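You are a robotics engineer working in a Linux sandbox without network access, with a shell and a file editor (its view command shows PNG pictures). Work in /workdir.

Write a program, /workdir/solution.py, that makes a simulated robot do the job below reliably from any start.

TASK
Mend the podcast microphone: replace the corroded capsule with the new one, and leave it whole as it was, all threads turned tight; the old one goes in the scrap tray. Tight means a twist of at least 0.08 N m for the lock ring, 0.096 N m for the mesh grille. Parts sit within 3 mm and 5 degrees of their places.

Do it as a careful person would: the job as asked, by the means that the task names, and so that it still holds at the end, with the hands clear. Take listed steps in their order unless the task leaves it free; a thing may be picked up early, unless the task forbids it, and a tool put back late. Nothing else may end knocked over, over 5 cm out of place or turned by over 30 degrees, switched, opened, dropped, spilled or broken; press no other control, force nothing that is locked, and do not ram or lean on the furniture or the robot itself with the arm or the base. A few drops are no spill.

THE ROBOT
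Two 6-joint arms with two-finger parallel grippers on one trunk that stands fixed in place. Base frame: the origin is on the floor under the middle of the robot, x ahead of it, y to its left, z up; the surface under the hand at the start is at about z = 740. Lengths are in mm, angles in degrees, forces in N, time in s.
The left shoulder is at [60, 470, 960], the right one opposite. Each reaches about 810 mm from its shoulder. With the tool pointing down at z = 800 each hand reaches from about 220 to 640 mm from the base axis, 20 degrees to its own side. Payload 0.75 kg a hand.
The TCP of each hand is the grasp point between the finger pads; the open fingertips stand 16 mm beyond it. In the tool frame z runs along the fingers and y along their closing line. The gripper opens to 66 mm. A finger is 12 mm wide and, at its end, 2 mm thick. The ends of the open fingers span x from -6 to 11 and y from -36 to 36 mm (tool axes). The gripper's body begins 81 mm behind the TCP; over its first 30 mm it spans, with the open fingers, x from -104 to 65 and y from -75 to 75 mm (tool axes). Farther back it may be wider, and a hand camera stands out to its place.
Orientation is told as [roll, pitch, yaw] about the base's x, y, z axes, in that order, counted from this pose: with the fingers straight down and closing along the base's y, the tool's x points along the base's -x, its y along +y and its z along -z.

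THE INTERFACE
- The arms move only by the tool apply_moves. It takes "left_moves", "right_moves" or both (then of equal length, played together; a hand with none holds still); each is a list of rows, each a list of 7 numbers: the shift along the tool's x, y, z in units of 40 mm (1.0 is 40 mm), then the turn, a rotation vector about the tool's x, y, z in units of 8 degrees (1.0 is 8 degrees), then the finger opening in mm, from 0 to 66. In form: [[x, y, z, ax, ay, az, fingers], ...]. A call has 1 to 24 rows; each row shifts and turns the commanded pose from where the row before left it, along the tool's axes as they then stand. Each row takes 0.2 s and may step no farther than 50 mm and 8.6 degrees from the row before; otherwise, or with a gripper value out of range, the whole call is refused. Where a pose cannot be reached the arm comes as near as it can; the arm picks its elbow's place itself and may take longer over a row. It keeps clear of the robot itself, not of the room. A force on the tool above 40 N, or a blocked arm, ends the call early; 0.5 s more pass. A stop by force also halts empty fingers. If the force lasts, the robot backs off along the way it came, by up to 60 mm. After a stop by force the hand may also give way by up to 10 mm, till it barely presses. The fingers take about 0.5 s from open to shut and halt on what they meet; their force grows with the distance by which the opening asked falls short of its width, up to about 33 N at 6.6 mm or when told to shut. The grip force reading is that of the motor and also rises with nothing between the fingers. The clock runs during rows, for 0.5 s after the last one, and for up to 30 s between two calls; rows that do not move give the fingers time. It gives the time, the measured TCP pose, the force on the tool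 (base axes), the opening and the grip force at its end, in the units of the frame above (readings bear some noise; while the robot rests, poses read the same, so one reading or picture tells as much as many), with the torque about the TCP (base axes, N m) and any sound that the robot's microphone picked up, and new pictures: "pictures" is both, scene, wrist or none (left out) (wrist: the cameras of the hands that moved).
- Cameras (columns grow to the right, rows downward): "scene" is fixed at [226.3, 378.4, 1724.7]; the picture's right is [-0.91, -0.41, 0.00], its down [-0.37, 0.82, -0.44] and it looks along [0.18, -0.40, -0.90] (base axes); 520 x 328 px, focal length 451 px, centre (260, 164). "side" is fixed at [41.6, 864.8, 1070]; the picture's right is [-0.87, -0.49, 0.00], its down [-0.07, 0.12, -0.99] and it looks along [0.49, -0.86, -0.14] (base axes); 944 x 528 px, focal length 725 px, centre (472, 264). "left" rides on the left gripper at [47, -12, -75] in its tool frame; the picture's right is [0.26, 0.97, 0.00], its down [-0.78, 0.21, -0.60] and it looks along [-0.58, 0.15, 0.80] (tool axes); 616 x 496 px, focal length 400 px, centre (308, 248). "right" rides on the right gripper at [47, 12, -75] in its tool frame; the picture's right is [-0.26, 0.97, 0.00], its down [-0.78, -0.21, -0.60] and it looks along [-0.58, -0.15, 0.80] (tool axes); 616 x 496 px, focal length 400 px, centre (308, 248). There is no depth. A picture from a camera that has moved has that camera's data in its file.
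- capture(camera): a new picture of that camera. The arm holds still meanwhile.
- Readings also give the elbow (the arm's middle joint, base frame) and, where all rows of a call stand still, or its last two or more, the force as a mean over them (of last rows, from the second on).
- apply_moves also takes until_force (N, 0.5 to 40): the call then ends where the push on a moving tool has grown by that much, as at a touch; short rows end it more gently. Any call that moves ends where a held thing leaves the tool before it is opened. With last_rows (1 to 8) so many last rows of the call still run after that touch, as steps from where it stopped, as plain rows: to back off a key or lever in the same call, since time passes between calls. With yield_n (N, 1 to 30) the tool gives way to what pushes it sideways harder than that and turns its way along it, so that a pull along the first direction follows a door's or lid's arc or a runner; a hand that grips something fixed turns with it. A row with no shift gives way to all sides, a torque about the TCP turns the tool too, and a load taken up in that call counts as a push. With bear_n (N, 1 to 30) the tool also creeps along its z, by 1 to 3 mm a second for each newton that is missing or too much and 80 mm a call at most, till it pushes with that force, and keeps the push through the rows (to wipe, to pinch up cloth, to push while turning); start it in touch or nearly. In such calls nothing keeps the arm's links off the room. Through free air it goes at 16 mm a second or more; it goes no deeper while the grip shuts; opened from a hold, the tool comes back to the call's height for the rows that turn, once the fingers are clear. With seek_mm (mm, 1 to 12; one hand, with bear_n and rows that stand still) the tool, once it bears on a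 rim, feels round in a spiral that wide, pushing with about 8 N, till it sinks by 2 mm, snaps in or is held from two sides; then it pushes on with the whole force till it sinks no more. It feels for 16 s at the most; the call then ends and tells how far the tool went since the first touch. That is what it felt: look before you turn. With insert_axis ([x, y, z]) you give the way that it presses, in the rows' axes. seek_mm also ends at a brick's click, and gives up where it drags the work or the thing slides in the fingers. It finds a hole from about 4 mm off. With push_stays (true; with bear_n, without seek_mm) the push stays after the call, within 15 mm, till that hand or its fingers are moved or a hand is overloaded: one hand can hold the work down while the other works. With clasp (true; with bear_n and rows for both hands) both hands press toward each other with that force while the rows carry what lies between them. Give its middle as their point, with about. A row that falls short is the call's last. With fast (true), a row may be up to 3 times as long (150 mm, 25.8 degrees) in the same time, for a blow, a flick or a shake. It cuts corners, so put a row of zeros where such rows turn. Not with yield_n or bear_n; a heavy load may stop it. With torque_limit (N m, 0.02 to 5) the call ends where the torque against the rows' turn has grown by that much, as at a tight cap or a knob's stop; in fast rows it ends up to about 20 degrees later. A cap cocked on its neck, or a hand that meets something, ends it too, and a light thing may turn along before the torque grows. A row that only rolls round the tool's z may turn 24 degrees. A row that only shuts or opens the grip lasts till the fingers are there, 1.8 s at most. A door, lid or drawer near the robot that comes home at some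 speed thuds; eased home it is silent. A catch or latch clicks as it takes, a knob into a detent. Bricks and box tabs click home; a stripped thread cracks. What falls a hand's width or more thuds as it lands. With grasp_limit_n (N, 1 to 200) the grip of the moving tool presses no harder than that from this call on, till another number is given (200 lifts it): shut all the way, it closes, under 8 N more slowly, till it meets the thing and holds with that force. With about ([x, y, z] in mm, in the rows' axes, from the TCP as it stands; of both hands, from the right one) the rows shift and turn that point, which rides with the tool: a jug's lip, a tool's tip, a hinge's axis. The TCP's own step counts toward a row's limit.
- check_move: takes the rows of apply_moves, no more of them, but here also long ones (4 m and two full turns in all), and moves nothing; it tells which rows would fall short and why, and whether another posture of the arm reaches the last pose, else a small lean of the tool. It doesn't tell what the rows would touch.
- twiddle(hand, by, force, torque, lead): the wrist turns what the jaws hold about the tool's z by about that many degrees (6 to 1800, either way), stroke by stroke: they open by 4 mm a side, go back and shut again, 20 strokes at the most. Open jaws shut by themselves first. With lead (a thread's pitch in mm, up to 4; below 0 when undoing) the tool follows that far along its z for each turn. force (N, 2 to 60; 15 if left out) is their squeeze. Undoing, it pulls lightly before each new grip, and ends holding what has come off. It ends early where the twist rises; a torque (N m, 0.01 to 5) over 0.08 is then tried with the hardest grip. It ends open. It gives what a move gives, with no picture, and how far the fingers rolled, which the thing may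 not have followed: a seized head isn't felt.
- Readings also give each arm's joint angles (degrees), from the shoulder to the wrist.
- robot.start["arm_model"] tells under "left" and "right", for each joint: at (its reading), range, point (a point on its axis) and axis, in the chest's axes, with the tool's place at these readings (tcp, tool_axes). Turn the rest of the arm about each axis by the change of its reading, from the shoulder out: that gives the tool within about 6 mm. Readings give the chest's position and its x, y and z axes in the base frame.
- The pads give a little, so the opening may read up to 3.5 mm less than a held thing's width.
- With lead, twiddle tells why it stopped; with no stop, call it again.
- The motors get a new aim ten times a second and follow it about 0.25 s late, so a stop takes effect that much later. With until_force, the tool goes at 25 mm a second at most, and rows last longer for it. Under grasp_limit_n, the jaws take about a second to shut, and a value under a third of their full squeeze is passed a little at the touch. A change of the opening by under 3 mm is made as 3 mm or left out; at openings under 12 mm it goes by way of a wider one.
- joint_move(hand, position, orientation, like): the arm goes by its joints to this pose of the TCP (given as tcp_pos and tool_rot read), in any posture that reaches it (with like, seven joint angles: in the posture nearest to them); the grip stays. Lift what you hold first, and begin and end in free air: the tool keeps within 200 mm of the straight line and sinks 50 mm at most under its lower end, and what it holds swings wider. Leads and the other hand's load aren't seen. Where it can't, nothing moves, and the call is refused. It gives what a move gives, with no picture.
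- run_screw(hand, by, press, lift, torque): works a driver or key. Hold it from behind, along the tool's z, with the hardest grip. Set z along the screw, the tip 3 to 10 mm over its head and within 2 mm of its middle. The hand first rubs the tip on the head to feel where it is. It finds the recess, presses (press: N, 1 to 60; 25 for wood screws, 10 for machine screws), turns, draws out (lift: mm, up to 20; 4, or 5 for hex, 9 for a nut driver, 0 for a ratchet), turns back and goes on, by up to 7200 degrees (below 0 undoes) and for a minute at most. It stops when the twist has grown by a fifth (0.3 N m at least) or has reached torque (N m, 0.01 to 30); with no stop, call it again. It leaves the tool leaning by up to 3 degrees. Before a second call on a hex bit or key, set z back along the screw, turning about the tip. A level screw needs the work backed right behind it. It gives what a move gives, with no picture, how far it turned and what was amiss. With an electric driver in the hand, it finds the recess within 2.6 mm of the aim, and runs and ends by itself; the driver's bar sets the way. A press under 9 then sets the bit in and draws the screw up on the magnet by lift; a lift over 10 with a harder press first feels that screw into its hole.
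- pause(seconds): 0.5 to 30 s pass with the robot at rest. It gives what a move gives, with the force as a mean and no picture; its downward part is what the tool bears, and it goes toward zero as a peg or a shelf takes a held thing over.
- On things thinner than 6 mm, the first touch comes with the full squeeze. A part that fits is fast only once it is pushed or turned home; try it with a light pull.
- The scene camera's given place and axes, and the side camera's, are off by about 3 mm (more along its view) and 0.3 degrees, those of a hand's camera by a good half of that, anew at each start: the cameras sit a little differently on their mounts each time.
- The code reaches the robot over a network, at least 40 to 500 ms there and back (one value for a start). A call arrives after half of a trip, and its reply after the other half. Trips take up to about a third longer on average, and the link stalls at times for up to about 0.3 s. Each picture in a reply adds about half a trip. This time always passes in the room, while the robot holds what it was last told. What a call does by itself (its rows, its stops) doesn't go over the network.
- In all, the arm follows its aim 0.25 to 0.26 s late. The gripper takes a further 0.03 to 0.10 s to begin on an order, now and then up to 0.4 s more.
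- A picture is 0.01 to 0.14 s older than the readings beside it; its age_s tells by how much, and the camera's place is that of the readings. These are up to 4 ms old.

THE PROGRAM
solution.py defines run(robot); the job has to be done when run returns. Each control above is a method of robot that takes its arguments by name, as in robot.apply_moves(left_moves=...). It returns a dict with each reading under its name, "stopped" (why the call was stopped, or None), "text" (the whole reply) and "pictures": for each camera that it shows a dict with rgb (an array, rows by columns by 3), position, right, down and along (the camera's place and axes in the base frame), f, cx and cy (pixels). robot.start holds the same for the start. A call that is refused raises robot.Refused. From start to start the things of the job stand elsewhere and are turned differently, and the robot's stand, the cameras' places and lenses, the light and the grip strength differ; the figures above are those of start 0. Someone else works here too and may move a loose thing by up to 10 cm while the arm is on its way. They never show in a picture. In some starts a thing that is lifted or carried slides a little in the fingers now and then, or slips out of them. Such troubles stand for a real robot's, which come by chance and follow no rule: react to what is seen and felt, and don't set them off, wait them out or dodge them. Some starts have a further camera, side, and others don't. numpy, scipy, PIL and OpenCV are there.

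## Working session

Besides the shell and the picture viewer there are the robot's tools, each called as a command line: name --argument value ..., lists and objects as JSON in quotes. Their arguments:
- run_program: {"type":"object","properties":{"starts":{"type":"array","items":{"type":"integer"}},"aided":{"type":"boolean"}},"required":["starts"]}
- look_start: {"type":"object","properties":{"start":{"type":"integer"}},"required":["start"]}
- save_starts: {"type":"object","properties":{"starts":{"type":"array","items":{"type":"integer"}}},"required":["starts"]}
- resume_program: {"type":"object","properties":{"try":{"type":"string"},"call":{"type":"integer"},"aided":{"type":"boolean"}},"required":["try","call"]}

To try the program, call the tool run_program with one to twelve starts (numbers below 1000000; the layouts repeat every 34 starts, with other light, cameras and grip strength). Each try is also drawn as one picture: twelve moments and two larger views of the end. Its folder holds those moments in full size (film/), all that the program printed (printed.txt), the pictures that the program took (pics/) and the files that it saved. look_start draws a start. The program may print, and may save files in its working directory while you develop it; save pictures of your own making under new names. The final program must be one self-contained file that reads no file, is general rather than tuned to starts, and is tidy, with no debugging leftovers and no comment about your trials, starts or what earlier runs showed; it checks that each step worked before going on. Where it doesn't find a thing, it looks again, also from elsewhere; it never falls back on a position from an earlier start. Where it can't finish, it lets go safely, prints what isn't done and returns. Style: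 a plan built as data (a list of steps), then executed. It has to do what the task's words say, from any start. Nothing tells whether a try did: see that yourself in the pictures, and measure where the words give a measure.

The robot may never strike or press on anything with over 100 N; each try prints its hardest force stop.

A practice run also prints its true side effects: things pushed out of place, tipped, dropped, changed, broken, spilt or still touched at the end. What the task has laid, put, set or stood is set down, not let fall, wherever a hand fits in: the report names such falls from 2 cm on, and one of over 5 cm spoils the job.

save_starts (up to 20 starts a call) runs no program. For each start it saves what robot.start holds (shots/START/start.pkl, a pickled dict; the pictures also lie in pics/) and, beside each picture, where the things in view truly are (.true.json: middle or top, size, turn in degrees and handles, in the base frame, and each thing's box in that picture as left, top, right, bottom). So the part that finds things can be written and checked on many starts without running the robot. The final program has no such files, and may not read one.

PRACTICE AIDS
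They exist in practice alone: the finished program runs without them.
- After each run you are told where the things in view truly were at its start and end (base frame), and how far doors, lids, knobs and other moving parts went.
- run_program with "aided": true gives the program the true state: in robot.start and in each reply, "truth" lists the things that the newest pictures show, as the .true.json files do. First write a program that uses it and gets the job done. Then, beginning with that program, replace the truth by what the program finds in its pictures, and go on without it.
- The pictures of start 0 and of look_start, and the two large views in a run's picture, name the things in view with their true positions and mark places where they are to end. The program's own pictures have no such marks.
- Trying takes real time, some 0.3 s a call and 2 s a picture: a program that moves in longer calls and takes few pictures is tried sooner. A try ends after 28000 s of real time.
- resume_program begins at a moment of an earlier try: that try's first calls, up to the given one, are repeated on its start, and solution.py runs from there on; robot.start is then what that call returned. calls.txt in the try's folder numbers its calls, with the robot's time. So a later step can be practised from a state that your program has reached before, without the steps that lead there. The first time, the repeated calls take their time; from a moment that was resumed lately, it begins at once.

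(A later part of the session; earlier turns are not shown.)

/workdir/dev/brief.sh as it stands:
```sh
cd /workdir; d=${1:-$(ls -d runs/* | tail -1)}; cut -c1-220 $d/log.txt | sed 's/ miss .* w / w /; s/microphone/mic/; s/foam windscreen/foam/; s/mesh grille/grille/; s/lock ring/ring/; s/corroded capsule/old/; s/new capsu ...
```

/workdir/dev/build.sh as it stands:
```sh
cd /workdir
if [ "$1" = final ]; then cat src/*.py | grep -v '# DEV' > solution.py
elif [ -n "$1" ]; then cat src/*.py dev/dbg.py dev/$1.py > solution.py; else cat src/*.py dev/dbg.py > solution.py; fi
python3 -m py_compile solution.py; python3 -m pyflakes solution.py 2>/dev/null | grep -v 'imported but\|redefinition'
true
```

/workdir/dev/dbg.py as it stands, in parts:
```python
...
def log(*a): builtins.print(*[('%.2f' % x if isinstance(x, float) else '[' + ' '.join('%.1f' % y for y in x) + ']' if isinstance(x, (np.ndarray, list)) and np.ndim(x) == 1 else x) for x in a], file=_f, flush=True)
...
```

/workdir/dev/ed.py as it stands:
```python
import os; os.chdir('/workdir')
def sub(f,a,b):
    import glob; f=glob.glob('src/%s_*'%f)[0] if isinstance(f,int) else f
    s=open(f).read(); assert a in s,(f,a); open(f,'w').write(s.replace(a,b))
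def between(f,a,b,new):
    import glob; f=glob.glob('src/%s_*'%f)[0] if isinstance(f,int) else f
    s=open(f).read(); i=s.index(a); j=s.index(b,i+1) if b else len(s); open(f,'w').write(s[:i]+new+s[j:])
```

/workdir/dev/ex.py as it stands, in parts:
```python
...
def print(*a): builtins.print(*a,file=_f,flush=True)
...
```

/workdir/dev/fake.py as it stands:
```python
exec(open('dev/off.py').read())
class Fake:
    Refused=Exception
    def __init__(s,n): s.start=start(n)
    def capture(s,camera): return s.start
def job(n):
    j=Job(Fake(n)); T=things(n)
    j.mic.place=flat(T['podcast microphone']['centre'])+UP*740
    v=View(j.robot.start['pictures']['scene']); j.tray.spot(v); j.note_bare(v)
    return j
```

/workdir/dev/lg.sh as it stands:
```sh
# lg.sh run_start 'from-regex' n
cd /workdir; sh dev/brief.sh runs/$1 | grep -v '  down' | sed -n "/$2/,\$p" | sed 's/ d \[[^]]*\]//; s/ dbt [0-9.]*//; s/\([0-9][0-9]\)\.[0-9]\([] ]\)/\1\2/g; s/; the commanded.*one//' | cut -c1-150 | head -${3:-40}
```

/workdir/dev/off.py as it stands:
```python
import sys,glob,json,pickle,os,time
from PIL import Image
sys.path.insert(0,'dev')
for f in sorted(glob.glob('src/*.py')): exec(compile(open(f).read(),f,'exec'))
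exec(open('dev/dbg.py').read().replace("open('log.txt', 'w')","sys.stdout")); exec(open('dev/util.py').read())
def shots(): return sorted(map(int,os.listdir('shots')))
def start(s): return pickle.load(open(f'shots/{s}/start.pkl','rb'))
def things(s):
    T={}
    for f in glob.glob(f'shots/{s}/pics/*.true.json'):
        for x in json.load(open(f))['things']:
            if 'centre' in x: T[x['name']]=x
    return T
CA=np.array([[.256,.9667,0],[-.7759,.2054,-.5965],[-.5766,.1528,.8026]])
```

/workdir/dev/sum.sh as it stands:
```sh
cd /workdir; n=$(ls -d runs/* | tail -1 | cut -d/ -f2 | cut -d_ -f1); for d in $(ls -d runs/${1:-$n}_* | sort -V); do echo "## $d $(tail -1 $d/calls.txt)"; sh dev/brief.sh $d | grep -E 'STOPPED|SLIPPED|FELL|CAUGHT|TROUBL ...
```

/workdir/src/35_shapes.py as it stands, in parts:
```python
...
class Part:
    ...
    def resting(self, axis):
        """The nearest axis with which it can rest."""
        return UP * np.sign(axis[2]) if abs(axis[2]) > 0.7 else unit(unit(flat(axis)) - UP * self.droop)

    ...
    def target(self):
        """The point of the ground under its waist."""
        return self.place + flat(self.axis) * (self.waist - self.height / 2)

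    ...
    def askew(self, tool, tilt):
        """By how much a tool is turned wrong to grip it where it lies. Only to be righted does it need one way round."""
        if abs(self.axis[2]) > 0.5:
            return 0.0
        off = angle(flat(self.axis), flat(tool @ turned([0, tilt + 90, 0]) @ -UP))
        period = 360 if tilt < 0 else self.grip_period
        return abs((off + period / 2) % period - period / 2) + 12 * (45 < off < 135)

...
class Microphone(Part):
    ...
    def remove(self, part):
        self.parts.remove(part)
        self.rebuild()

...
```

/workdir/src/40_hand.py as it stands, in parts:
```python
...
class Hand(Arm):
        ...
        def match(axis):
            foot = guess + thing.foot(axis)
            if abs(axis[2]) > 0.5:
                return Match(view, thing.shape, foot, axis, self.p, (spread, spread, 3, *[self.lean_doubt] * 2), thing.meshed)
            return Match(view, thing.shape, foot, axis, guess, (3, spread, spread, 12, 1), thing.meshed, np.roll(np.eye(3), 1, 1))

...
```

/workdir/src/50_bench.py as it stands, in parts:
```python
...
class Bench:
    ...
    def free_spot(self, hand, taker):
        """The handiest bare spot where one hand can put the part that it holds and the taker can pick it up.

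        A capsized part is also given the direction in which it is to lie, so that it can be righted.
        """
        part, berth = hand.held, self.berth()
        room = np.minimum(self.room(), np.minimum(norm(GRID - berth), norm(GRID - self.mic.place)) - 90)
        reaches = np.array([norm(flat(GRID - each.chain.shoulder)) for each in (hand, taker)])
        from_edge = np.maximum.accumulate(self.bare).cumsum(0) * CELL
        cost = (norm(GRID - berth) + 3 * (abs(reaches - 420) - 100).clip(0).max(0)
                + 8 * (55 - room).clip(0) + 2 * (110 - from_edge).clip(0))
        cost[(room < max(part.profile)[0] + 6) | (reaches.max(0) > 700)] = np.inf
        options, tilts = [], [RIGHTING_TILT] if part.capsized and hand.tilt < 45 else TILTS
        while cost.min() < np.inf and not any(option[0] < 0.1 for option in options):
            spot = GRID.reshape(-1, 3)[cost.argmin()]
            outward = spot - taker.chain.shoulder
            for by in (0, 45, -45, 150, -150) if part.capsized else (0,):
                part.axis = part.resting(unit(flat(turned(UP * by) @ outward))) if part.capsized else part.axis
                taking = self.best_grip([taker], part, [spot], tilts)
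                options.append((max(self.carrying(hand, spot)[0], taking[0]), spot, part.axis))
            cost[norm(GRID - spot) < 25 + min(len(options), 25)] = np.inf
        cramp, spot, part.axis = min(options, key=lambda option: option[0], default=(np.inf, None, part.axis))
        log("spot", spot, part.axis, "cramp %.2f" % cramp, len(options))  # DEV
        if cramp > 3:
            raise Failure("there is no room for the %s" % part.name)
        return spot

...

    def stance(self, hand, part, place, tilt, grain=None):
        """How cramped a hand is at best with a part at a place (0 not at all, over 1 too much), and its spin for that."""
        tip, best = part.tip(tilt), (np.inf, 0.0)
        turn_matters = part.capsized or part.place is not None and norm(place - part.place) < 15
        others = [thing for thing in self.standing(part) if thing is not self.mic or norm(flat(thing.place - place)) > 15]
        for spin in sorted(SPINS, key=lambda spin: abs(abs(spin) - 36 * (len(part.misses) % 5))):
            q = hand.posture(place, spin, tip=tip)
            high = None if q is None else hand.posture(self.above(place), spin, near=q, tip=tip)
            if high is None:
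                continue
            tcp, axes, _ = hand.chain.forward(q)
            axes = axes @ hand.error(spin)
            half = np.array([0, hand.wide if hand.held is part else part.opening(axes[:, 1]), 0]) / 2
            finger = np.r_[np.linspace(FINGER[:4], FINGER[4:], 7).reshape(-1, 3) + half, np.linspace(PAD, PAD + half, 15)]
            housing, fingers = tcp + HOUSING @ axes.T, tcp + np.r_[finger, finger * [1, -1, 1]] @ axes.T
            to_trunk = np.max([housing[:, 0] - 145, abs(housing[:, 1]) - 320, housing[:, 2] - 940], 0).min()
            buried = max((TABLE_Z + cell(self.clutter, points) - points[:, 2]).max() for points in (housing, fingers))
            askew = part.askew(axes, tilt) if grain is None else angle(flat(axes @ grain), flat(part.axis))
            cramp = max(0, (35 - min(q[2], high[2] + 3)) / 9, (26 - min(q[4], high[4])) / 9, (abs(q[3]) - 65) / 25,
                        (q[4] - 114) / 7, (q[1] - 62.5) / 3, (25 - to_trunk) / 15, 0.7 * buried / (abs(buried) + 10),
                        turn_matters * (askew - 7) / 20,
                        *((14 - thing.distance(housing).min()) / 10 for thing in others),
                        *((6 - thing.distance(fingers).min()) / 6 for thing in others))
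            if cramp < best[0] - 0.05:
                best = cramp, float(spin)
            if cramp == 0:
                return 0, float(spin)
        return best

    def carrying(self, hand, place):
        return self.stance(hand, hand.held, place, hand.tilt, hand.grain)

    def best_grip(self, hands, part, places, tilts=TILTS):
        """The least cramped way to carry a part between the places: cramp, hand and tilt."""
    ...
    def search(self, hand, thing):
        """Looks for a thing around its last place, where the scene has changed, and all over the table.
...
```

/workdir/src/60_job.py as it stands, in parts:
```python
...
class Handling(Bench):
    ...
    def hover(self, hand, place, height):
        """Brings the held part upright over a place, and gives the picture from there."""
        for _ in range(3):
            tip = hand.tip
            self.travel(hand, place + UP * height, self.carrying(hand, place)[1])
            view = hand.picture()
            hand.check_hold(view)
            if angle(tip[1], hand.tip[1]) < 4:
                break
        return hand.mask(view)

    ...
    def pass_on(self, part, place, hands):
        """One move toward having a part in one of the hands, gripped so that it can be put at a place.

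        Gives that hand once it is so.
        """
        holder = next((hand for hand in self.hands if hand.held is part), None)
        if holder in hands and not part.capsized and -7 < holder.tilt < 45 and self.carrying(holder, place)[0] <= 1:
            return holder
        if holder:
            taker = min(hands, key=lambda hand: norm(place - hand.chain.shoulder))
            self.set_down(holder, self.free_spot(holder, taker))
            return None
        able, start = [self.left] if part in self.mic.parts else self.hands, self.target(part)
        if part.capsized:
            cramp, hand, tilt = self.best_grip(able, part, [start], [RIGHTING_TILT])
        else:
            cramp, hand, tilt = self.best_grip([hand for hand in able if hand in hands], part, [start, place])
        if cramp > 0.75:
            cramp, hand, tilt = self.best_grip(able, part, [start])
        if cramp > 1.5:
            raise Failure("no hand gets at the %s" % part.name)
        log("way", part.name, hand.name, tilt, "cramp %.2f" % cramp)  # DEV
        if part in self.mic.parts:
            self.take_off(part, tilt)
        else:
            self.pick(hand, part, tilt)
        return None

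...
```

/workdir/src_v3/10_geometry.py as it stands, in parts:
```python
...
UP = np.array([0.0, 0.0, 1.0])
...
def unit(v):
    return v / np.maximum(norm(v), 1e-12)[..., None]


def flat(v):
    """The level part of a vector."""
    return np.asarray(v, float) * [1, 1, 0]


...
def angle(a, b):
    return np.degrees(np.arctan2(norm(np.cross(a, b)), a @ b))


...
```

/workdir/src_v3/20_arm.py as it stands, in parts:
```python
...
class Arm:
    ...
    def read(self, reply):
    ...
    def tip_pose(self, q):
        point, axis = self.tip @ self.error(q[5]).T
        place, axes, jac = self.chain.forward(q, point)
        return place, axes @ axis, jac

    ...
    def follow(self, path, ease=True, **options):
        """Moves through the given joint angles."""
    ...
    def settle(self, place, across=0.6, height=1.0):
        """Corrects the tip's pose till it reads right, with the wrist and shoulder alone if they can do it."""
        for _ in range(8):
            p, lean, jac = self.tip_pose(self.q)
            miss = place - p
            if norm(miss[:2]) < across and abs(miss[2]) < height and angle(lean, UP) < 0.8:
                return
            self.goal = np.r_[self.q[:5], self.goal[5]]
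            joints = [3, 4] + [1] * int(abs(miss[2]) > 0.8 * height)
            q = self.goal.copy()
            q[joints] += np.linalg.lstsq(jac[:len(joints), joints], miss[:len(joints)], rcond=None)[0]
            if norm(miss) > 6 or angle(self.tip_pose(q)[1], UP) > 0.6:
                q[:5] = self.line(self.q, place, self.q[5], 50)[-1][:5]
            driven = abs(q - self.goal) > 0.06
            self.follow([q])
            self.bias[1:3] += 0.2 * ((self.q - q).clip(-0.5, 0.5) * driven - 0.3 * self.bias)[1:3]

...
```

```bash
cd /workdir && python3 - <<'E'
exec(open('/workdir/dev/ed.py').read())
sub(50,"def stance(self, hand, part, place, tilt, grain=None):","def stance(self, hand, part, place, tilt=None):")
sub(50,'''        """How cramped a hand is at best with a part at a place (0 not at all, over 1 too much), and its spin for that."""
        tip, best = part.tip(tilt), (np.inf, 0.0)''','''        """How cramped a hand is at best with a part at a place (0 not at all, over 1 too much), and its spin for that.

        The part is gripped with the given tilt, or else as it is held now.
        """
        held = tilt is None
        tip, best = hand.tip if held else part.tip(tilt), (np.inf, 0.0)''')
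sub(50,"hand.wide if hand.held is part else","hand.wide if held else")
sub(50,"askew = part.askew(axes, tilt) if grain is None else angle(flat(axes @ grain), flat(part.axis))","askew = angle(flat(axes @ hand.grain), flat(part.axis)) if held else part.askew(axes, tilt)")
sub(50,"""    def carrying(self, hand, place):
        return self.stance(hand, hand.held, place, hand.tilt, hand.grain)

""","")
sub(50,"self.carrying(hand, spot)","self.stance(hand, part, spot)")
sub(60,"self.carrying(hand, place)","self.stance(hand, hand.held, place)")
sub(60,"self.carrying(holder, place)","self.stance(holder, part, place)")
sub(20,"""        for _ in range(8):
            p, lean, jac = self.tip_pose(self.q)
            miss = place - p
""","""        for _ in range(8):
            p, lean, jac = self.tip_pose(self.q)
            miss = place - p
            log("  settle", _, miss, "lean %.2f" % angle(lean, UP), "q-goal", 10 * (self.q - self.goal)[:5], "bias", 10 * self.bias[1:3])  # DEV
""")
sub(20,"""            self.follow([q])
            self.bias""","""            log("  settle   by", 10 * (q - self.goal)[:5])  # DEV
            self.follow([q])
            self.bias""")
E
sed -i "s/grep -v '  down'/grep -v '  down\\\\|  settle'/" dev/lg.sh; cat dev/lg.sh
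cat > dev/f1.py <<'E'
exec(open('dev/fake.py').read())
j=job(5)
for p in (j.foam,j.grille,j.ring,j.old): j.mic.remove(p)
part=j.new
print(j.right.chain.low,j.right.chain.high)
for clear in (0,1):
  if clear: j.clutter[:]=0
  for spot in ([613,-10,740],[650,0,740],[690,0,740]):
    part.place=np.array(spot,float); part.axis=part.resting(unit(np.array([-.4,.9,0])))
    for h in j.hands: print(spot,h.name,*['%d:%.1f'%(t,min(9,j.stance(h,part,part.target(),t)[0])) for t in range(20,66,5)])
E
python3 dev/f1.py; sh dev/build.sh
```

```text
# lg.sh run_start 'from-regex' n
cd /workdir; sh dev/brief.sh runs/$1 | grep -v '  down\|  settle' | sed -n "/$2/,\$p" | sed 's/ d \[[^]]*\]//; s/ dbt [0-9.]*//; s/\([0-9][0-9]\)\.[0-9]\([] ]\)/\1\2/g; s/; the commanded.*one//' | cut -c1-150 | head -${3:-40}
  tray [502.0 -76.0 740.0] [0.0 0.0 54.0] 0.19
[-172. -101.   22. -172.   14. -172.] [172.  67. 175. 172. 123. 172.]
[613, -10, 740] left 20:9.0 25:9.0 30:9.0 35:9.0 40:9.0 45:9.0 50:9.0 55:9.0 60:9.0 65:9.0
[613, -10, 740] right 20:9.0 25:9.0 30:9.0 35:9.0 40:9.0 45:9.0 50:1.4 55:9.0 60:9.0 65:9.0
[650, 0, 740] left 20:9.0 25:9.0 30:9.0 35:9.0 40:9.0 45:9.0 50:9.0 55:9.0 60:9.0 65:9.0
[650, 0, 740] right 20:9.0 25:9.0 30:9.0 35:9.0 40:9.0 45:9.0 50:9.0 55:9.0 60:9.0 65:9.0
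[690, 0, 740] left 20:9.0 25:9.0 30:9.0 35:9.0 40:9.0 45:9.0 50:9.0 55:9.0 60:9.0 65:9.0
[690, 0, 740] right 20:9.0 25:9.0 30:9.0 35:9.0 40:9.0 45:9.0 50:9.0 55:9.0 60:9.0 65:9.0
[613, -10, 740] left 20:9.0 25:9.0 30:9.0 35:9.0 40:9.0 45:9.0 50:9.0 55:9.0 60:9.0 65:9.0
[613, -10, 740] right 20:9.0 25:9.0 30:9.0 35:9.0 40:9.0 45:9.0 50:1.4 55:9.0 60:9.0 65:9.0
[650, 0, 740] left 20:9.0 25:9.0 30:9.0 35:9.0 40:9.0 45:9.0 50:9.0 55:9.0 60:9.0 65:9.0
[650, 0, 740] right 20:9.0 25:9.0 30:9.0 35:9.0 40:9.0 45:9.0 50:9.0 55:9.0 60:9.0 65:9.0
[690, 0, 740] left 20:9.0 25:9.0 30:9.0 35:9.0 40:9.0 45:9.0 50:9.0 55:9.0 60:9.0 65:9.0
[690, 0, 740] right 20:9.0 25:9.0 30:9.0 35:9.0 40:9.0 45:9.0 50:9.0 55:9.0 60:9.0 65:9.0
```

run_program --starts '[100,48,51,52,53,54,55,56]' --aided true

```text
start 100: the program ran to its end; ended at 1346 s after 825 calls; force stops 0; side effects: none; picture: runs/046_start100/film.png
truly, at the start (base frame, mm): podcast microphone middle [394.0, -17.0, 796.0], turned -89.0 degrees; new capsule middle [265.0, -56.0, 755.0], turned -136.0 degrees; foam windscreen middle [394.0, -17.0, 876.0], turned -89.0 degrees; mesh grille middle [394.0, -17.0, 864.0], turned -89.0 degrees; scrap tray top [452.0, -170.0, 744.0], turned -90.0 degrees; capsule holder middle [312.0, -140.0, 746.0], turned 90.0 degrees; scrap tray middle [452.0, -170.0, 753.0], turned -90.0 degrees; black keycap middle [312.0, 356.0, 745.0], turned -84.0 degrees; orange keycap middle [372.0, 356.0, 745.0], turned -99.0 degrees; leaflet middle [658.0, 83.0, 873.0], turned -79.0 degrees; jog wheel middle [492.0, 350.0, 748.0], turned 90.0 degrees; purple keycap middle [312.0, 408.0, 745.0], turned -92.0 degrees; blue keycap middle [372.0, 408.0, 745.0], turned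 -84.0 degrees; green keycap middle [432.0, 408.0, 745.0], turned -90.0 degrees; red plug middle [358.0, -525.0, 745.0], turned 90.0 degrees
truly, at the end (base frame, mm): podcast microphone middle [387.0, -6.0, 796.0], turned -89.0 degrees; new capsule middle [387.0, -6.0, 859.0], turned -123.0 degrees; foam windscreen middle [387.0, -6.0, 876.0], turned -92.0 degrees; mesh grille middle [387.0, -6.0, 864.0], turned 75.0 degrees; corroded capsule middle [458.0, -170.0, 759.0], turned -148.0 degrees; scrap tray top [452.0, -170.0, 744.0], turned -90.0 degrees; red plug middle [358.0, -565.0, 745.0], turned 90.0 degrees; red plug middle [358.0, -525.0, 745.0], turned 90.0 degrees; keypad case middle [412.0, 610.0, 757.0], turned -90.0 degrees; red keycap middle [312.0, 460.0, 745.0], turned -94.0 degrees; white keycap middle [372.0, 460.0, 745.0], turned -99.0 degrees; purple keycap middle [312.0, 408.0, 745.0], turned -92.0 degrees; yellow keycap middle [432.0, 460.0, 745.0], turned -92.0 degrees; red patch lead middle [474.0, -545.0, 742.0]; blue keycap middle [372.0, 408.0, 745.0], turned -84.0 degrees; green keycap middle [432.0, 408.0, 745.0], turned -90.0 degrees
The microphone is mended.

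start 48: the program ran to its end; ended at 3386 s after 1409 calls; force stops 0; side effects: none; picture: runs/046_start48/film.png
truly, at the start (base frame, mm): podcast microphone middle [453.0, 207.0, 796.0], turned -91.0 degrees; new capsule middle [343.0, 126.0, 755.0], turned 4.0 degrees; foam windscreen middle [453.0, 207.0, 876.0], turned -91.0 degrees; mesh grille middle [453.0, 207.0, 864.0], turned -91.0 degrees; scrap tray top [552.0, 30.0, 744.0], turned -90.0 degrees; capsule holder middle [412.0, 60.0, 746.0], turned 90.0 degrees; scrap tray middle [552.0, 30.0, 753.0], turned -90.0 degrees; black keycap middle [412.0, 556.0, 745.0], turned -84.0 degrees; orange keycap middle [472.0, 556.0, 745.0], turned -99.0 degrees; purple keycap middle [412.0, 608.0, 745.0], turned -92.0 degrees
truly, at the end (base frame, mm): podcast microphone middle [451.0, 204.0, 796.0], turned -86.0 degrees; new capsule middle [451.0, 204.0, 859.0], turned 19.0 degrees; foam windscreen middle [440.0, 349.0, 769.0], turned -73.0 degrees; lock ring middle [451.0, 204.0, 852.0], turned 83.0 degrees; mesh grille middle [339.0, 293.0, 769.0], turned -42.0 degrees; corroded capsule middle [557.0, 30.0, 759.0], turned -95.0 degrees; scrap tray top [553.0, 29.0, 744.0], turned -90.0 degrees; purple keycap middle [412.0, 608.0, 745.0], turned -92.0 degrees; black keycap middle [412.0, 556.0, 745.0], turned -84.0 degrees; red keycap middle [412.0, 660.0, 745.0], turned -94.0 degrees; blue keycap middle [472.0, 608.0, 745.0], turned -84.0 degrees; orange keycap middle [472.0, 556.0, 745.0], turned -99.0 degrees; white keycap middle [472.0, 660.0, 745.0], turned -99.0 degrees; green keycap middle [532.0, 608.0, 745.0], turned -90.0 degrees; yellow keycap middle [532.0, 660.0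, 745.0], turned -92.0 degrees; red plug middle [458.0, -365.0, 745.0], turned 90.0 degrees
Trying again, because the mesh grille has slipped from the fingers.
Stopped, because the mesh grille is nowhere to be seen. Not done: put the mesh grille on; tighten the mesh grille; put the microphone back in its place; push the foam windscreen on; take the hands away.

start 51: the program ran to its end; ended at 1035 s after 696 calls; force stops 0; side effects: none; picture: runs/046_start51/film.png
truly, at the start (base frame, mm): podcast microphone middle [504.0, 89.0, 796.0], turned -107.0 degrees; new capsule middle [346.0, 68.0, 755.0], turned 27.0 degrees; foam windscreen middle [504.0, 89.0, 876.0], turned -107.0 degrees; mesh grille middle [504.0, 89.0, 864.0], turned -107.0 degrees; scrap tray top [486.0, -65.0, 744.0], turned 0.0 degrees; capsule holder middle [362.0, -90.0, 746.0], turned 90.0 degrees; scrap tray middle [486.0, -65.0, 753.0], turned 0.0 degrees; black keycap middle [362.0, 406.0, 745.0], turned -84.0 degrees; orange keycap middle [422.0, 406.0, 745.0], turned -99.0 degrees
truly, at the end (base frame, mm): podcast microphone middle [497.0, 103.0, 796.0], turned -109.0 degrees; new capsule middle [496.0, 103.0, 859.0], turned 39.0 degrees; foam windscreen middle [496.0, 103.0, 876.0], turned 37.0 degrees; mesh grille middle [497.0, 103.0, 864.0], turned 102.0 degrees; corroded capsule middle [488.0, -69.0, 759.0], turned -96.0 degrees; scrap tray top [486.0, -65.0, 744.0], turned 0.0 degrees; red keycap middle [362.0, 510.0, 745.0], turned -94.0 degrees; red plug middle [408.0, -515.0, 745.0], turned 90.0 degrees; purple keycap middle [362.0, 458.0, 745.0], turned -92.0 degrees; white keycap middle [422.0, 510.0, 745.0], turned -99.0 degrees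; red plug middle [408.0, -475.0, 745.0], turned 90.0 degrees; keypad case middle [462.0, 660.0, 757.0], turned -90.0 degrees; blue keycap middle [422.0, 458.0, 745.0], turned -84.0 degrees; black keycap middle [362.0, 406.0, 745.0], turned -84.0 degrees; yellow keycap middle [482.0, 510.0, 745.0], turned -92.0 degrees; orange keycap middle [422.0, 406.0, 745.0], turned -99.0 degrees
The microphone is mended.

start 52: the program ran to its end; ended at 910 s after 608 calls; force stops 0; side effects: none; picture: runs/046_start52/film.png
truly, at the start (base frame, mm): podcast microphone middle [394.0, 92.0, 796.0], turned -121.0 degrees; new capsule middle [280.0, -195.0, 755.0], turned 55.0 degrees; foam windscreen middle [394.0, 92.0, 876.0], turned -121.0 degrees; mesh grille middle [394.0, 92.0, 864.0], turned -121.0 degrees; scrap tray top [514.0, -85.0, 744.0], turned -48.0 degrees; black keycap middle [362.0, 356.0, 745.0], turned -84.0 degrees; orange keycap middle [422.0, 356.0, 745.0], turned -99.0 degrees; capsule holder middle [362.0, -140.0, 746.0], turned 90.0 degrees; purple keycap middle [362.0, 408.0, 745.0], turned -92.0 degrees; blue keycap middle [422.0, 408.0, 745.0], turned -84.0 degrees; jog wheel middle [542.0, 350.0, 748.0], turned 90.0 degrees; green keycap middle [482.0, 408.0, 745.0], turned -90.0 degrees; red keycap middle [362.0, 460.0, 745.0], turned -94.0 degrees; white keycap middle [422.0, 460.0, 745.0], turned -99.0 degrees; scrap tray middle [514.0, -85.0, 753.0], turned -48.0 degrees; yellow keycap middle [482.0, 460.0, 745.0], turned -92.0 degrees
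truly, at the end (base frame, mm): podcast microphone middle [394.0, 96.0, 796.0], turned -118.0 degrees; new capsule middle [394.0, 96.0, 859.0], turned 91.0 degrees; foam windscreen middle [394.0, 96.0, 876.0], turned -121.0 degrees; mesh grille middle [394.0, 96.0, 864.0], turned 76.0 degrees; corroded capsule middle [519.0, -88.0, 759.0], turned -162.0 degrees; scrap tray top [514.0, -85.0, 744.0], turned -48.0 degrees; red plug middle [408.0, -565.0, 745.0], turned 90.0 degrees; red plug middle [408.0, -525.0, 745.0], turned 90.0 degrees; red keycap middle [362.0, 460.0, 745.0], turned -94.0 degrees; keypad case middle [462.0, 610.0, 757.0], turned -90.0 degrees; white keycap middle [422.0, 460.0, 745.0], turned -99.0 degrees; purple keycap middle [362.0, 408.0, 745.0], turned -92.0 degrees; blue keycap middle [422.0, 408.0, 745.0], turned -84.0 degrees; yellow keycap middle [482.0, 460.0, 745.0], turned -92.0 degrees; black keycap middle [362.0, 356.0, 745.0], turned -84.0 degrees; red patch lead middle [524.0, -545.0, 742.0]
The microphone is mended.

start 53: the program ran to its end; ended at 936 s after 641 calls; force stops 0; side effects: none; picture: runs/046_start53/film.png
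truly, at the start (base frame, mm): podcast microphone middle [519.0, 141.0, 796.0], turned -140.0 degrees; new capsule middle [397.0, 31.0, 755.0], turned -179.0 degrees; foam windscreen middle [519.0, 141.0, 876.0], turned -140.0 degrees; mesh grille middle [519.0, 141.0, 864.0], turned -140.0 degrees; scrap tray top [497.0, -62.0, 744.0], turned -91.0 degrees; capsule holder middle [412.0, -90.0, 746.0], turned 90.0 degrees; scrap tray middle [497.0, -62.0, 753.0], turned -91.0 degrees; black keycap middle [412.0, 406.0, 745.0], turned -84.0 degrees; orange keycap middle [472.0, 406.0, 745.0], turned -99.0 degrees; purple keycap middle [412.0, 458.0, 745.0], turned -92.0 degrees; blue keycap middle [472.0, 458.0, 745.0], turned -84.0 degrees
truly, at the end (base frame, mm): podcast microphone middle [504.0, 154.0, 796.0], turned -140.0 degrees; new capsule middle [504.0, 154.0, 859.0], turned -162.0 degrees; foam windscreen middle [503.0, 154.0, 876.0], turned -139.0 degrees; mesh grille middle [504.0, 154.0, 864.0], turned 51.0 degrees; corroded capsule middle [502.0, -67.0, 759.0], turned -134.0 degrees; scrap tray top [498.0, -63.0, 744.0], turned -91.0 degrees; red keycap middle [412.0, 510.0, 745.0], turned -94.0 degrees; purple keycap middle [412.0, 458.0, 745.0], turned -92.0 degrees; red plug middle [458.0, -515.0, 745.0], turned 90.0 degrees; red plug middle [458.0, -475.0, 745.0], turned 90.0 degrees; white keycap middle [472.0, 510.0, 745.0], turned -99.0 degrees; black keycap middle [412.0, 406.0, 745.0], turned -84.0 degrees; blue keycap middle [472.0, 458.0, 745.0], turned -84.0 degrees; keypad case middle [512.0, 660.0, 757.0], turned -90.0 degrees; yellow keycap middle [532.0, 510.0, 745.0], turned -92.0 degrees; orange keycap middle [472.0, 406.0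, 745.0], turned -99.0 degrees
The microphone is mended.

start 54: the program ran to its end; ended at 977 s after 624 calls; force stops 0; side effects: none; picture: runs/046_start54/film.png
truly, at the start (base frame, mm): podcast microphone middle [353.0, 63.0, 796.0], turned -104.0 degrees; new capsule middle [321.0, -61.0, 755.0], turned -46.0 degrees; foam windscreen middle [353.0, 63.0, 876.0], turned -104.0 degrees; mesh grille middle [353.0, 63.0, 864.0], turned -104.0 degrees; scrap tray top [542.0, 43.0, 744.0], turned -32.0 degrees; capsule holder middle [412.0, -90.0, 746.0], turned 90.0 degrees; black keycap middle [412.0, 406.0, 745.0], turned -84.0 degrees; scrap tray middle [542.0, 43.0, 753.0], turned -32.0 degrees; orange keycap middle [472.0, 406.0, 745.0], turned -99.0 degrees; purple keycap middle [412.0, 458.0, 745.0], turned -92.0 degrees; blue keycap middle [472.0, 458.0, 745.0], turned -84.0 degrees; red keycap middle [412.0, 510.0, 745.0], turned -94.0 degrees; green keycap middle [532.0, 458.0, 745.0], turned -90.0 degrees; jog wheel middle [592.0, 400.0, 748.0], turned 90.0 degrees; white keycap middle [472.0, 510.0, 745.0], turned -99.0 degrees
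truly, at the end (base frame, mm): podcast microphone middle [360.0, 58.0, 796.0], turned -114.0 degrees; new capsule middle [360.0, 58.0, 859.0], turned -58.0 degrees; foam windscreen middle [361.0, 58.0, 876.0], turned -105.0 degrees; mesh grille middle [360.0, 58.0, 864.0], turned 70.0 degrees; corroded capsule middle [548.0, 42.0, 759.0], turned -90.0 degrees; scrap tray top [542.0, 43.0, 744.0], turned -32.0 degrees; red keycap middle [412.0, 510.0, 745.0], turned -94.0 degrees; purple keycap middle [412.0, 458.0, 745.0], turned -92.0 degrees; red plug middle [458.0, -515.0, 745.0], turned 90.0 degrees; white keycap middle [472.0, 510.0, 745.0], turned -99.0 degrees; red plug middle [458.0, -475.0, 745.0], turned 90.0 degrees; black keycap middle [412.0, 406.0, 745.0], turned -84.0 degrees; blue keycap middle [472.0, 458.0, 745.0], turned -84.0 degrees; keypad case middle [512.0, 660.0, 757.0], turned -90.0 degrees; yellow keycap middle [532.0, 510.0, 745.0], turned -92.0 degrees; orange keycap middle [472.0, 406.0, 745.0], turned -99.0 degrees
The microphone is mended.

start 55: the program ran to its end; ended at 1324 s after 763 calls; force stops 0; side effects: none; picture: runs/046_start55/film.png
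truly, at the start (base frame, mm): podcast microphone middle [483.0, 104.0, 796.0], turned -33.0 degrees; new capsule middle [382.0, -184.0, 755.0], turned -69.0 degrees; foam windscreen middle [483.0, 104.0, 876.0], turned -33.0 degrees; mesh grille middle [483.0, 104.0, 864.0], turned -33.0 degrees; scrap tray top [556.0, -63.0, 744.0], turned 146.0 degrees; capsule holder middle [412.0, -90.0, 746.0], turned 90.0 degrees; scrap tray middle [556.0, -63.0, 753.0], turned 146.0 degrees; black keycap middle [412.0, 406.0, 745.0], turned -84.0 degrees; orange keycap middle [472.0, 406.0, 745.0], turned -99.0 degrees; purple keycap middle [412.0, 458.0, 745.0], turned -92.0 degrees; blue keycap middle [472.0, 458.0, 745.0], turned -84.0 degrees
truly, at the end (base frame, mm): podcast microphone middle [470.0, 118.0, 796.0], turned -33.0 degrees; new capsule middle [470.0, 119.0, 859.0], turned -57.0 degrees; foam windscreen middle [470.0, 118.0, 876.0], turned -155.0 degrees; mesh grille middle [470.0, 118.0, 864.0], turned 141.0 degrees; corroded capsule middle [561.0, -61.0, 759.0], turned -59.0 degrees; scrap tray top [556.0, -63.0, 744.0], turned 146.0 degrees; red keycap middle [412.0, 510.0, 745.0], turned -94.0 degrees; purple keycap middle [412.0, 458.0, 745.0], turned -92.0 degrees; red plug middle [458.0, -515.0, 745.0], turned 90.0 degrees; white keycap middle [472.0, 510.0, 745.0], turned -99.0 degrees; red plug middle [458.0, -475.0, 745.0], turned 90.0 degrees; black keycap middle [412.0, 406.0, 745.0], turned -84.0 degrees; blue keycap middle [472.0, 458.0, 745.0], turned -84.0 degrees; keypad case middle [512.0, 660.0, 757.0], turned -90.0 degrees; yellow keycap middle [532.0, 510.0, 745.0], turned -92.0 degrees; orange keycap middle [472.0, 406.0, 745.0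], turned -99.0 degrees
The microphone is mended.

start 56: the program ran to its end; ended at 920 s after 654 calls; force stops 0; side effects: none; picture: runs/046_start56/film.png
truly, at the start (base frame, mm): podcast microphone middle [375.0, 72.0, 796.0], turned -56.0 degrees; new capsule middle [497.0, 65.0, 755.0], turned 149.0 degrees; foam windscreen middle [375.0, 72.0, 876.0], turned -56.0 degrees; mesh grille middle [375.0, 72.0, 864.0], turned -56.0 degrees; scrap tray top [502.0, -120.0, 744.0], turned -90.0 degrees; capsule holder middle [362.0, -90.0, 746.0], turned 90.0 degrees; scrap tray middle [502.0, -120.0, 753.0], turned -90.0 degrees; black keycap middle [362.0, 406.0, 745.0], turned -84.0 degrees; orange keycap middle [422.0, 406.0, 745.0], turned -99.0 degrees; purple keycap middle [362.0, 458.0, 745.0], turned -92.0 degrees; blue keycap middle [422.0, 458.0, 745.0], turned -84.0 degrees; jog wheel middle [542.0, 400.0, 748.0], turned 90.0 degrees
truly, at the end (base frame, mm): podcast microphone middle [376.0, 72.0, 796.0], turned -58.0 degrees; new capsule middle [376.0, 72.0, 859.0], turned 138.0 degrees; foam windscreen middle [376.0, 73.0, 876.0], turned -59.0 degrees; mesh grille middle [376.0, 72.0, 864.0], turned 113.0 degrees; corroded capsule middle [510.0, -122.0, 759.0], turned -105.0 degrees; scrap tray top [503.0, -120.0, 744.0], turned -90.0 degrees; red keycap middle [362.0, 510.0, 745.0], turned -94.0 degrees; purple keycap middle [362.0, 458.0, 745.0], turned -92.0 degrees; white keycap middle [422.0, 510.0, 745.0], turned -99.0 degrees; red plug middle [408.0, -515.0, 745.0], turned 90.0 degrees; red plug middle [408.0, -475.0, 745.0], turned 90.0 degrees; keypad case middle [462.0, 660.0, 757.0], turned -90.0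 degrees; blue keycap middle [422.0, 458.0, 745.0], turned -84.0 degrees; black keycap middle [362.0, 406.0, 745.0], turned -84.0 degrees; yellow keycap middle [482.0, 510.0, 745.0], turned -92.0 degrees; orange keycap middle [422.0, 406.0, 745.0], turned -99.0 degrees
The microphone is mended.
```

```bash
cd /workdir; sh dev/sum.sh; cat runs/046_*/log.txt | grep '  settle [0-9]' | awk '{print $2}' | sort | uniq -c | tr '\n' ';'; cat runs/046_*/log.txt | grep -B14 -A2 '  settle 7' | cut -c1-140 | head -70
```

```text
## runs/046_start48 1409 3386.2 s apply_moves
STOPPED t183 at [525.5 289.2 887.6] w 0.0 stopped in row 5 (left hand): the held thing left the tool heard: thud 
RETRY the grille has slipped from the fingers
SLIPPED t184 at [525.4 289.3 887.6] w 0.0  T micro 453 207 796 y-90 t0 | grille 498 259 775 y97 t22
FELL [504.8 254.5 739.8] [-1.0 -0.1 0.0] T grille 498 259 775 y97 t22
way grille left 20 cramp 0.29; way grille left 35 cramp 0.12; way grille left 20 cramp 0.79; rise 0.80; rise 3.08; stroke 0.24 left 0.00; way grille left -40 cramp 0.31; way grille left -40 cramp 0.19; TROUBLE the grille is nowhere to be seen

## runs/046_start51 696 1035.0 s apply_moves
rise 0.31; rise 3.12; stroke 0.23 left 0.00; rise 2.96; stroke 0.25 left 0.00; CAUGHT foam; ODD slid 7.5 deg 4.2 mm t999 at [494.9 98.6 906.4] w 53.5  T foam 495 100 938 y32 t8
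rise 0.03; 
## runs/046_start52 608 910.2 s apply_moves
way old right 5 cramp 0.00; way new right 0 cramp 0.24; rise 0.15; rise 2.87; stroke 0.24 left 0.00; rise 2.86; stroke 0.24 left 0.00; rise -0.03; 
## runs/046_start53 641 935.6 s apply_moves
way old left 35 cramp 0.49; way new left 0 cramp 0.22; rise -0.03; rise 2.83; stroke 0.18 left 0.00; rise 2.92; stroke 0.27 left 0.00; CAUGHT foam; ODD slid 4.6 deg 5.0 mm t887 at [503.7 155.6 906.0] w 53.5  T foam 503 155 939 y-138 t5
CAUGHT foam; rise 0.04; 
## runs/046_start54 624 976.7 s apply_moves
way new left 5 cramp 0.23; rise -0.07; rise 3.25; stroke 0.31 left 0.00; rise 2.83; stroke 0.28 left 0.00; rise -0.05; 
## runs/046_start55 763 1323.3 s apply_moves
way old right 20 cramp 0.00; way new right 0 cramp 0.29; rise -0.22; rise 2.93; stroke 0.23 left 0.00; rise 1.34; stroke 0.24 left 0.00; CAUGHT foam; CAUGHT foam; ODD slid 6.3 deg 3.4 mm t1130 at [468.3 122.3 904.5] w 54.2  T foam 467 121 935 y-154 t6
CAUGHT foam; CAUGHT foam; CAUGHT foam; CAUGHT foam; rise -0.02; 
## runs/046_start56 654 919.6 s apply_moves
ODD slid 2.5 deg 9.4 mm t371 at [265.0 -21.4 774.1] w 18.8  T old 263 -18 781 y-77 t3
way old right 0 cramp 0.00; rise 0.01; CAUGHT ring; ODD slid 12.5 deg 2.5 mm t533 at [379.2 68.8 885.5] w 31.6  T ring 375 71 893 y145 t12
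rise 2.85; stroke 0.22 left 0.00; rise 3.01; stroke 0.27 left 0.00; rise 0.02; 
## runs/046_start100 825 1346.3 s apply_moves
way old right 15 cramp 0.00; way new left 0 cramp 0.22; rise 0.19; rise 3.14; stroke 0.23 left 0.00; rise 2.80; stroke 0.28 left 0.00; CAUGHT foam; CAUGHT foam; ODD slid 4.5 deg 2.3 mm t1114 at [383.9 -3.4 910.0] w 53.5  T foam 385 -2 940 y-90 t4
CAUGHT foam; CAUGHT foam; CAUGHT foam; CAUGHT foam; CAUGHT foam; rise -0.04; 
    251 0;    234 1;    187 2;    137 3;    102 4;     85 5;     60 6;     55 7;  settle 0 [0.3 -1.6 1.0] lean 0.57 q-goal [-1.4 -1.9 8.5 2.0 -5.3] bias [0.4 0.0]
  settle   by [3.0 0.8 -3.6 -5.3 0.4]
  settle 1 [-1.0 -0.9 0.9] lean 0.10 q-goal [-1.3 -1.0 3.7 -0.3 -3.7] bias [0.2 0.7]
  settle   by [0.0 0.0 0.0 3.5 -0.5]
  settle 2 [0.1 -0.1 4.4] lean 0.46 q-goal [-0.0 -0.2 7.3 0.1 -9.0] bias [0.2 0.7]
  settle   by [1.3 1.2 -11.0 -3.3 13.1]
  settle 3 [0.3 -2.0 0.5] lean 0.35 q-goal [-0.0 -1.4 3.5 -2.1 0.7] bias [-0.1 1.4]
  settle   by [0.0 0.0 0.0 2.2 -4.5]
  settle 4 [-1.4 1.1 1.2] lean 0.61 q-goal [-0.1 0.1 1.2 -1.1 -5.8] bias [-0.1 1.3]
  settle   by [0.0 -1.3 0.0 1.4 4.9]
  settle 5 [-0.6 1.1 2.4] lean 0.59 q-goal [-0.2 1.2 2.5 0.9 -7.1] bias [0.1 1.2]
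  settle   by [0.0 -2.6 0.0 -0.4 4.5]
  settle 6 [-0.5 0.8 1.7] lean 0.68 q-goal [0.1 0.3 2.9 0.1 -6.1] bias [0.2 1.1]
  settle   by [0.0 -1.8 0.0 -0.2 3.2]
  settle 7 [-0.6 0.2 0.9] lean 0.86 q-goal [-0.2 -1.6 4.9 -0.5 -6.5] bias [-0.2 1.1]
  settle   by [0.4 7.0 -15.0 -0.2 16.6]
grip mesh grille t141 at [369.1 18.4 834.6] miss [-0.6 0.7 -0.9] spin -160 F [-5.4 7.9 -0.3] tw 0.01 w 39.7  
--
  settle 0 [-1.8 1.4 3.3] lean 1.11 q-goal [-0.1 -0.8 1.6 0.3 -4.1] bias [-0.2 1.5]
  settle   by [1.0 3.9 -14.0 -0.9 21.1]
  settle 1 [-0.7 -0.5 0.9] lean 0.21 q-goal [-1.0 -1.8 5.0 0.0 -5.4] bias [-0.6 2.4]
  settle   by [0.0 0.0 0.0 2.3 -0.1]
  settle 2 [-0.3 0.9 2.4] lean 0.62 q-goal [-0.1 -0.1 3.2 0.9 -6.3] bias [-0.5 2.3]
  settle   by [0.0 -2.5 0.0 -0.8 3.6]
  settle 3 [-1.1 0.9 -0.6] lean 0.92 q-goal [-0.1 -1.9 2.4 -0.6 -5.3] bias [-0.9 2.1]
  settle   by [1.1 6.3 -10.6 -1.8 13.4]
  settle 4 [-0.6 -1.5 1.3] lean 0.16 q-goal [-1.0 0.1 2.4 -0.9 -1.1] bias [-0.8 2.5]
  settle   by [0.0 -1.3 0.0 3.4 -1.3]
  settle 5 [-0.6 1.8 0.1] lean 0.76 q-goal [0.1 -0.9 2.0 1.2 -6.5] bias [-0.9 2.3]
  settle   by [0.0 0.0 0.0 -1.4 4.4]
  settle 6 [-0.2 -0.7 2.7] lean 0.34 q-goal [0.1 -0.8 6.4 -1.7 -6.8] bias [-0.9 2.2]
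  settle   by [0.8 2.9 -10.8 -0.6 11.2]
  settle 7 [0.0 -0.9 0.7] lean 0.13 q-goal [-0.9 -0.7 2.6 1.1 -1.2] bias [-1.0 2.6]
grip mesh grille t170 at [369.5 18.1 835.5] miss [0.1 -0.0 -0.9] spin -160 F [2.2 -3.4 0.1] tw 0.02 w 39.7  
undone t180 at [370.0 17.4 835.8] miss [0.1 -0.3 0.1] spin 159 F [2.9 -4.4 0.1] tw 0.02 w 56.5  T micro 371 19 796 y-88 t0 | mesh grille 371
--
  settle 0 [-1.7 0.0 4.3] lean 0.91 q-goal [-0.5 0.3 3.9 0.1 -6.4] bias [-1.0 2.6]
  settle   by [0.7 4.3 -16.5 1.5 21.2]
  settle 1 [-0.9 0.5 1.8] lean 0.19 q-goal [-0.5 1.4 1.0 0.1 -4.3] bias [-0.6 2.6]
  settle   by [0.0 -1.9 0.0 1.1 3.3]
  settle 2 [-1.4 1.5 0.1] lean 0.64 q-goal [-0.0 -1.0 2.2 -0.6 -7.1] bias [-0.8 2.5]
  settle   by [0.0 0.0 0.0 0.7 4.8]
  settle 3 [-0.3 1.5 0.2] lean 0.67 q-goal [-0.0 -1.0 2.1 1.6 -5.6] bias [-0.8 2.3]
  settle   by [0.0 0.0 0.0 -1.5 3.5]
  settle 4 [-1.2 0.7 1.3] lean 0.60 q-goal [0.1 0.3 1.6 -1.7 -5.3] bias [-0.7 2.2]
  settle   by [0.0 -1.4 0.0 1.4 3.8]
  settle 5 [-0.4 1.4 0.1] lean 0.97 q-goal [-0.3 -2.2 4.5 1.8 -7.9] bias [-1.1 2.1]
  settle   by [0.7 5.9 -11.3 -2.9 14.7]
  settle 6 [-0.3 -1.0 1.4] lean 0.15 q-goal [-0.3 -1.1 4.8 -1.5 -4.0] bias [-1.3 2.9]
  settle   by [0.0 -1.5 0.0 2.2 -0.8]
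  settle 7 [-1.0 1.0 1.8] lean 0.69 q-goal [-0.7 0.3 3.1 1.0 -7.5] bias [-1.1 2.7]
  settle   by [0.0 -1.9 0.0 0.6 4.5]
grip mesh grille t200 at [370.4 17.2 837.0] miss [0.8 -0.7 0.1] spin -160 F [6.1 -8.4 3.7] tw -0.04 w 39.7  
--
  settle 0 [0.3 -1.2 1.4] lean 0.46 q-goal [-0.8 -1.1 8.3 -0.1 -6.2] bias [-0.8 1.9]
  settle   by [0.0 -1.5 0.0 1.2 -2.4]
  settle 1 [0.2 0.8 1.9] lean 0.52 q-goal [0.3 0.5 2.8 0.9 -5.5] bias [-0.6 1.8]
  settle   by [0.0 -2.0 0.0 -1.8 2.6]
  settle 2 [0.1 -0.1 3.4] lean 0.44 q-goal [-0.1 0.6 5.6 0.5 -7.4] bias [-0.5 1.7]
  settle   by [0.0 -3.6 0.0 -0.2 1.6]
  settle 3 [-0.0 -0.6 3.0] lean 0.47 q-goal [0.1 1.0 4.0 -1.4 -4.5] bias [-0.2 1.6]
  settle   by [1.1 3.6 -12.7 -1.8 13.5]
  settle 4 [-0.3 -1.4 0.8] lean 0.05 q-goal [-1.2 -1.6 4.6 0.3 -2.6] bias [-0.5 2.4]
  settle   by [0.0 0.0 0.0 2.8 -2.6]
  settle 5 [-1.1 1.9 1.4] lean 0.83 q-goal [0.4 0.3 0.7 -0.4 -6.7] bias [-0.5 2.3]
  settle   by [0.0 -1.5 0.0 -0.6 6.4]
  settle 6 [-1.0 0.8 -0.4] lean 0.86 q-goal [-0.0 -2.2 3.4 -0.8 -6.7] bias [-0.9 2.2]
  settle   by [0.0 0.0 0.0 0.9 3.4]
  settle 7 [-0.1 0.4 0.4] lean 0.76 q-goal [-0.1 -0.1 1.8 0.8 -3.5] bias [-0.9 2.0]
grip lock ring t312 at [370.0 17.5 845.6] miss [0.1 -0.5 -0.8] spin -160 F [3.1 -4.5 -0.4] tw -0.05 w 31.5  
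```

```bash
cd /workdir && cat > dev/st.py <<'E'
import re,sys,glob,numpy as np
np.set_printoptions(precision=1,suppress=True,linewidth=200)
def arr(s): return np.array([float(x) for x in s.split()])
S=[]
for f in sorted(glob.glob('runs/%s_*/log.txt'%sys.argv[1])):
    L=open(f).read().split('\n'); cur=None
    for i,l in enumerate(L):
        m=re.match(r'  settle (\d+) \[(.*?)\] lean (\S+) q-goal \[(.*?)\] bias \[(.*?)\]',l)
        if m:
            if m[1]=='0': cur=dict(f=f,it=[],by=[],what=''); S.append(cur)
            cur['it'].append((arr(m[2]),float(m[3]),arr(m[4]),arr(m[5])))
        elif l.startswith('  settle   by'): cur['by'].append(arr(l[15:-1]))
        elif cur and not cur['what']:
            m=re.search(r'spin (-?\d+)',l); cur['what']=l.split(' t')[0][:20]; cur['spin']=int(m[1]) if m else None
if __name__=='__main__':
  for f in sorted(set(s['f'] for s in S)):
    for name,sel in (('|spin|160',lambda s:s['spin'] is not None and abs(s['spin'])>150),('other',lambda s:s['spin'] is not None and abs(s['spin'])<=150),('held',lambda s:s['spin'] is None)):
        X=[s for s in S if s['f']==f and sel(s)]
        Q=np.array([it[2] for s in X for it in s['it']])
        print(f[9:18],name,len(X),'its %.1f'%np.mean([len(s['it']) for s in X]),'mean',Q.mean(0),'sd',Q.std(0))
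E
python3 dev/st.py 046
```

```text
start100/ |spin|160 16 its 6.2 mean [-0.1 -0.4  1.9  0.1 -3.9] sd [0.4 1.2 2.5 1.  2.7]
start100/ other 12 its 3.8 mean [-0.5  1.1  0.4  0.2 -0.9] sd [1.1 2.4 3.7 1.5 3.4]
start100/ held 11 its 5.4 mean [-0.2 -0.6  2.3 -0.4 -1.2] sd [0.7 2.2 5.1 1.2 4.2]
start48/l |spin|160 12 its 4.8 mean [-0.8  0.3 -1.7  0.7  2.5] sd [0.9 1.1 1.9 1.2 2.9]
start48/l other 10 its 3.2 mean [-1.7  0.6 -1.7 -0.3  2.8] sd [1.5 1.6 3.1 4.2 2.9]
start48/l held 2 its 6.0 mean [-1.8  2.4 -4.1  0.9  4.6] sd [1.  1.8 2.2 1.2 1.3]
start51/l |spin|160 16 its 4.8 mean [-0.2 -0.3 -1.1 -1.1  4.2] sd [0.4 1.1 2.  1.1 3.1]
start51/l other 10 its 7.2 mean [-1.9 -0.6 -0.3 -1.7  4.9] sd [1.7 1.2 2.4 1.8 2.7]
start51/l held 5 its 6.2 mean [-1.9  0.3 -1.  -0.6  4.1] sd [1.6 2.  3.8 1.1 3.7]
start52/l |spin|160 16 its 2.7 mean [-0.4 -0.6  1.1  0.2 -0.8] sd [0.6 1.3 1.6 1.1 1.7]
start52/l other 10 its 4.6 mean [-1.3  0.7 -0.5  0.8 -0.1] sd [1.4 2.2 3.9 1.5 3.5]
start52/l held 4 its 1.8 mean [-0.3  0.1  2.6  0.3 -1.4] sd [0.8 1.2 1.7 0.7 2. ]
start53/l |spin|160 16 its 4.1 mean [-0.5  0.1 -0.4  0.4 -0.7] sd [0.7 1.3 2.8 1.1 2.7]
start53/l other 9 its 5.1 mean [-1.3  0.6  0.2  1.5  0.1] sd [1.3 1.8 3.8 2.7 3.2]
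start53/l held 6 its 3.7 mean [-0.9  0.4 -0.2  0.3  0.1] sd [1.6 2.9 5.8 1.  4.3]
start54/l |spin|160 16 its 5.1 mean [ 2.8  0.2 -0.4 -3.3 -0.8] sd [1.7 1.  2.  1.7 2. ]
start54/l other 8 its 5.2 mean [ 1.1  0.4  0.3 -3.4 -1.1] sd [1.3 0.9 1.9 2.  2.3]
start54/l held 4 its 6.5 mean [ 4.2  0.3  0.9 -3.4 -1.3] sd [1.3 1.3 1.8 1.3 2.1]
start55/l |spin|160 16 its 3.1 mean [-0.1  0.4 -0.7 -0.8  0.7] sd [0.4 1.4 1.6 0.9 2.4]
start55/l other 12 its 4.2 mean [-0.6  0.9 -0.4 -0.2  1. ] sd [1.2 1.9 2.4 1.6 2.3]
start55/l held 10 its 4.4 mean [-0.2 -0.7  0.8 -0.1  1.2] sd [1.1 3.  3.6 1.1 3.4]
start56/l |spin|160 16 its 3.5 mean [ 0.3  1.1 -1.5  0.4  1.7] sd [0.5 1.6 1.6 1.1 2. ]
start56/l other 9 its 3.7 mean [ 1.4  2.8 -4.2 -0.   3.1] sd [1.4 2.1 3.7 1.3 3.4]
start56/l held 5 its 3.2 mean [0.8 1.6 0.9 0.2 1.5] sd [1.1 2.3 3.  1.2 1.7]
```

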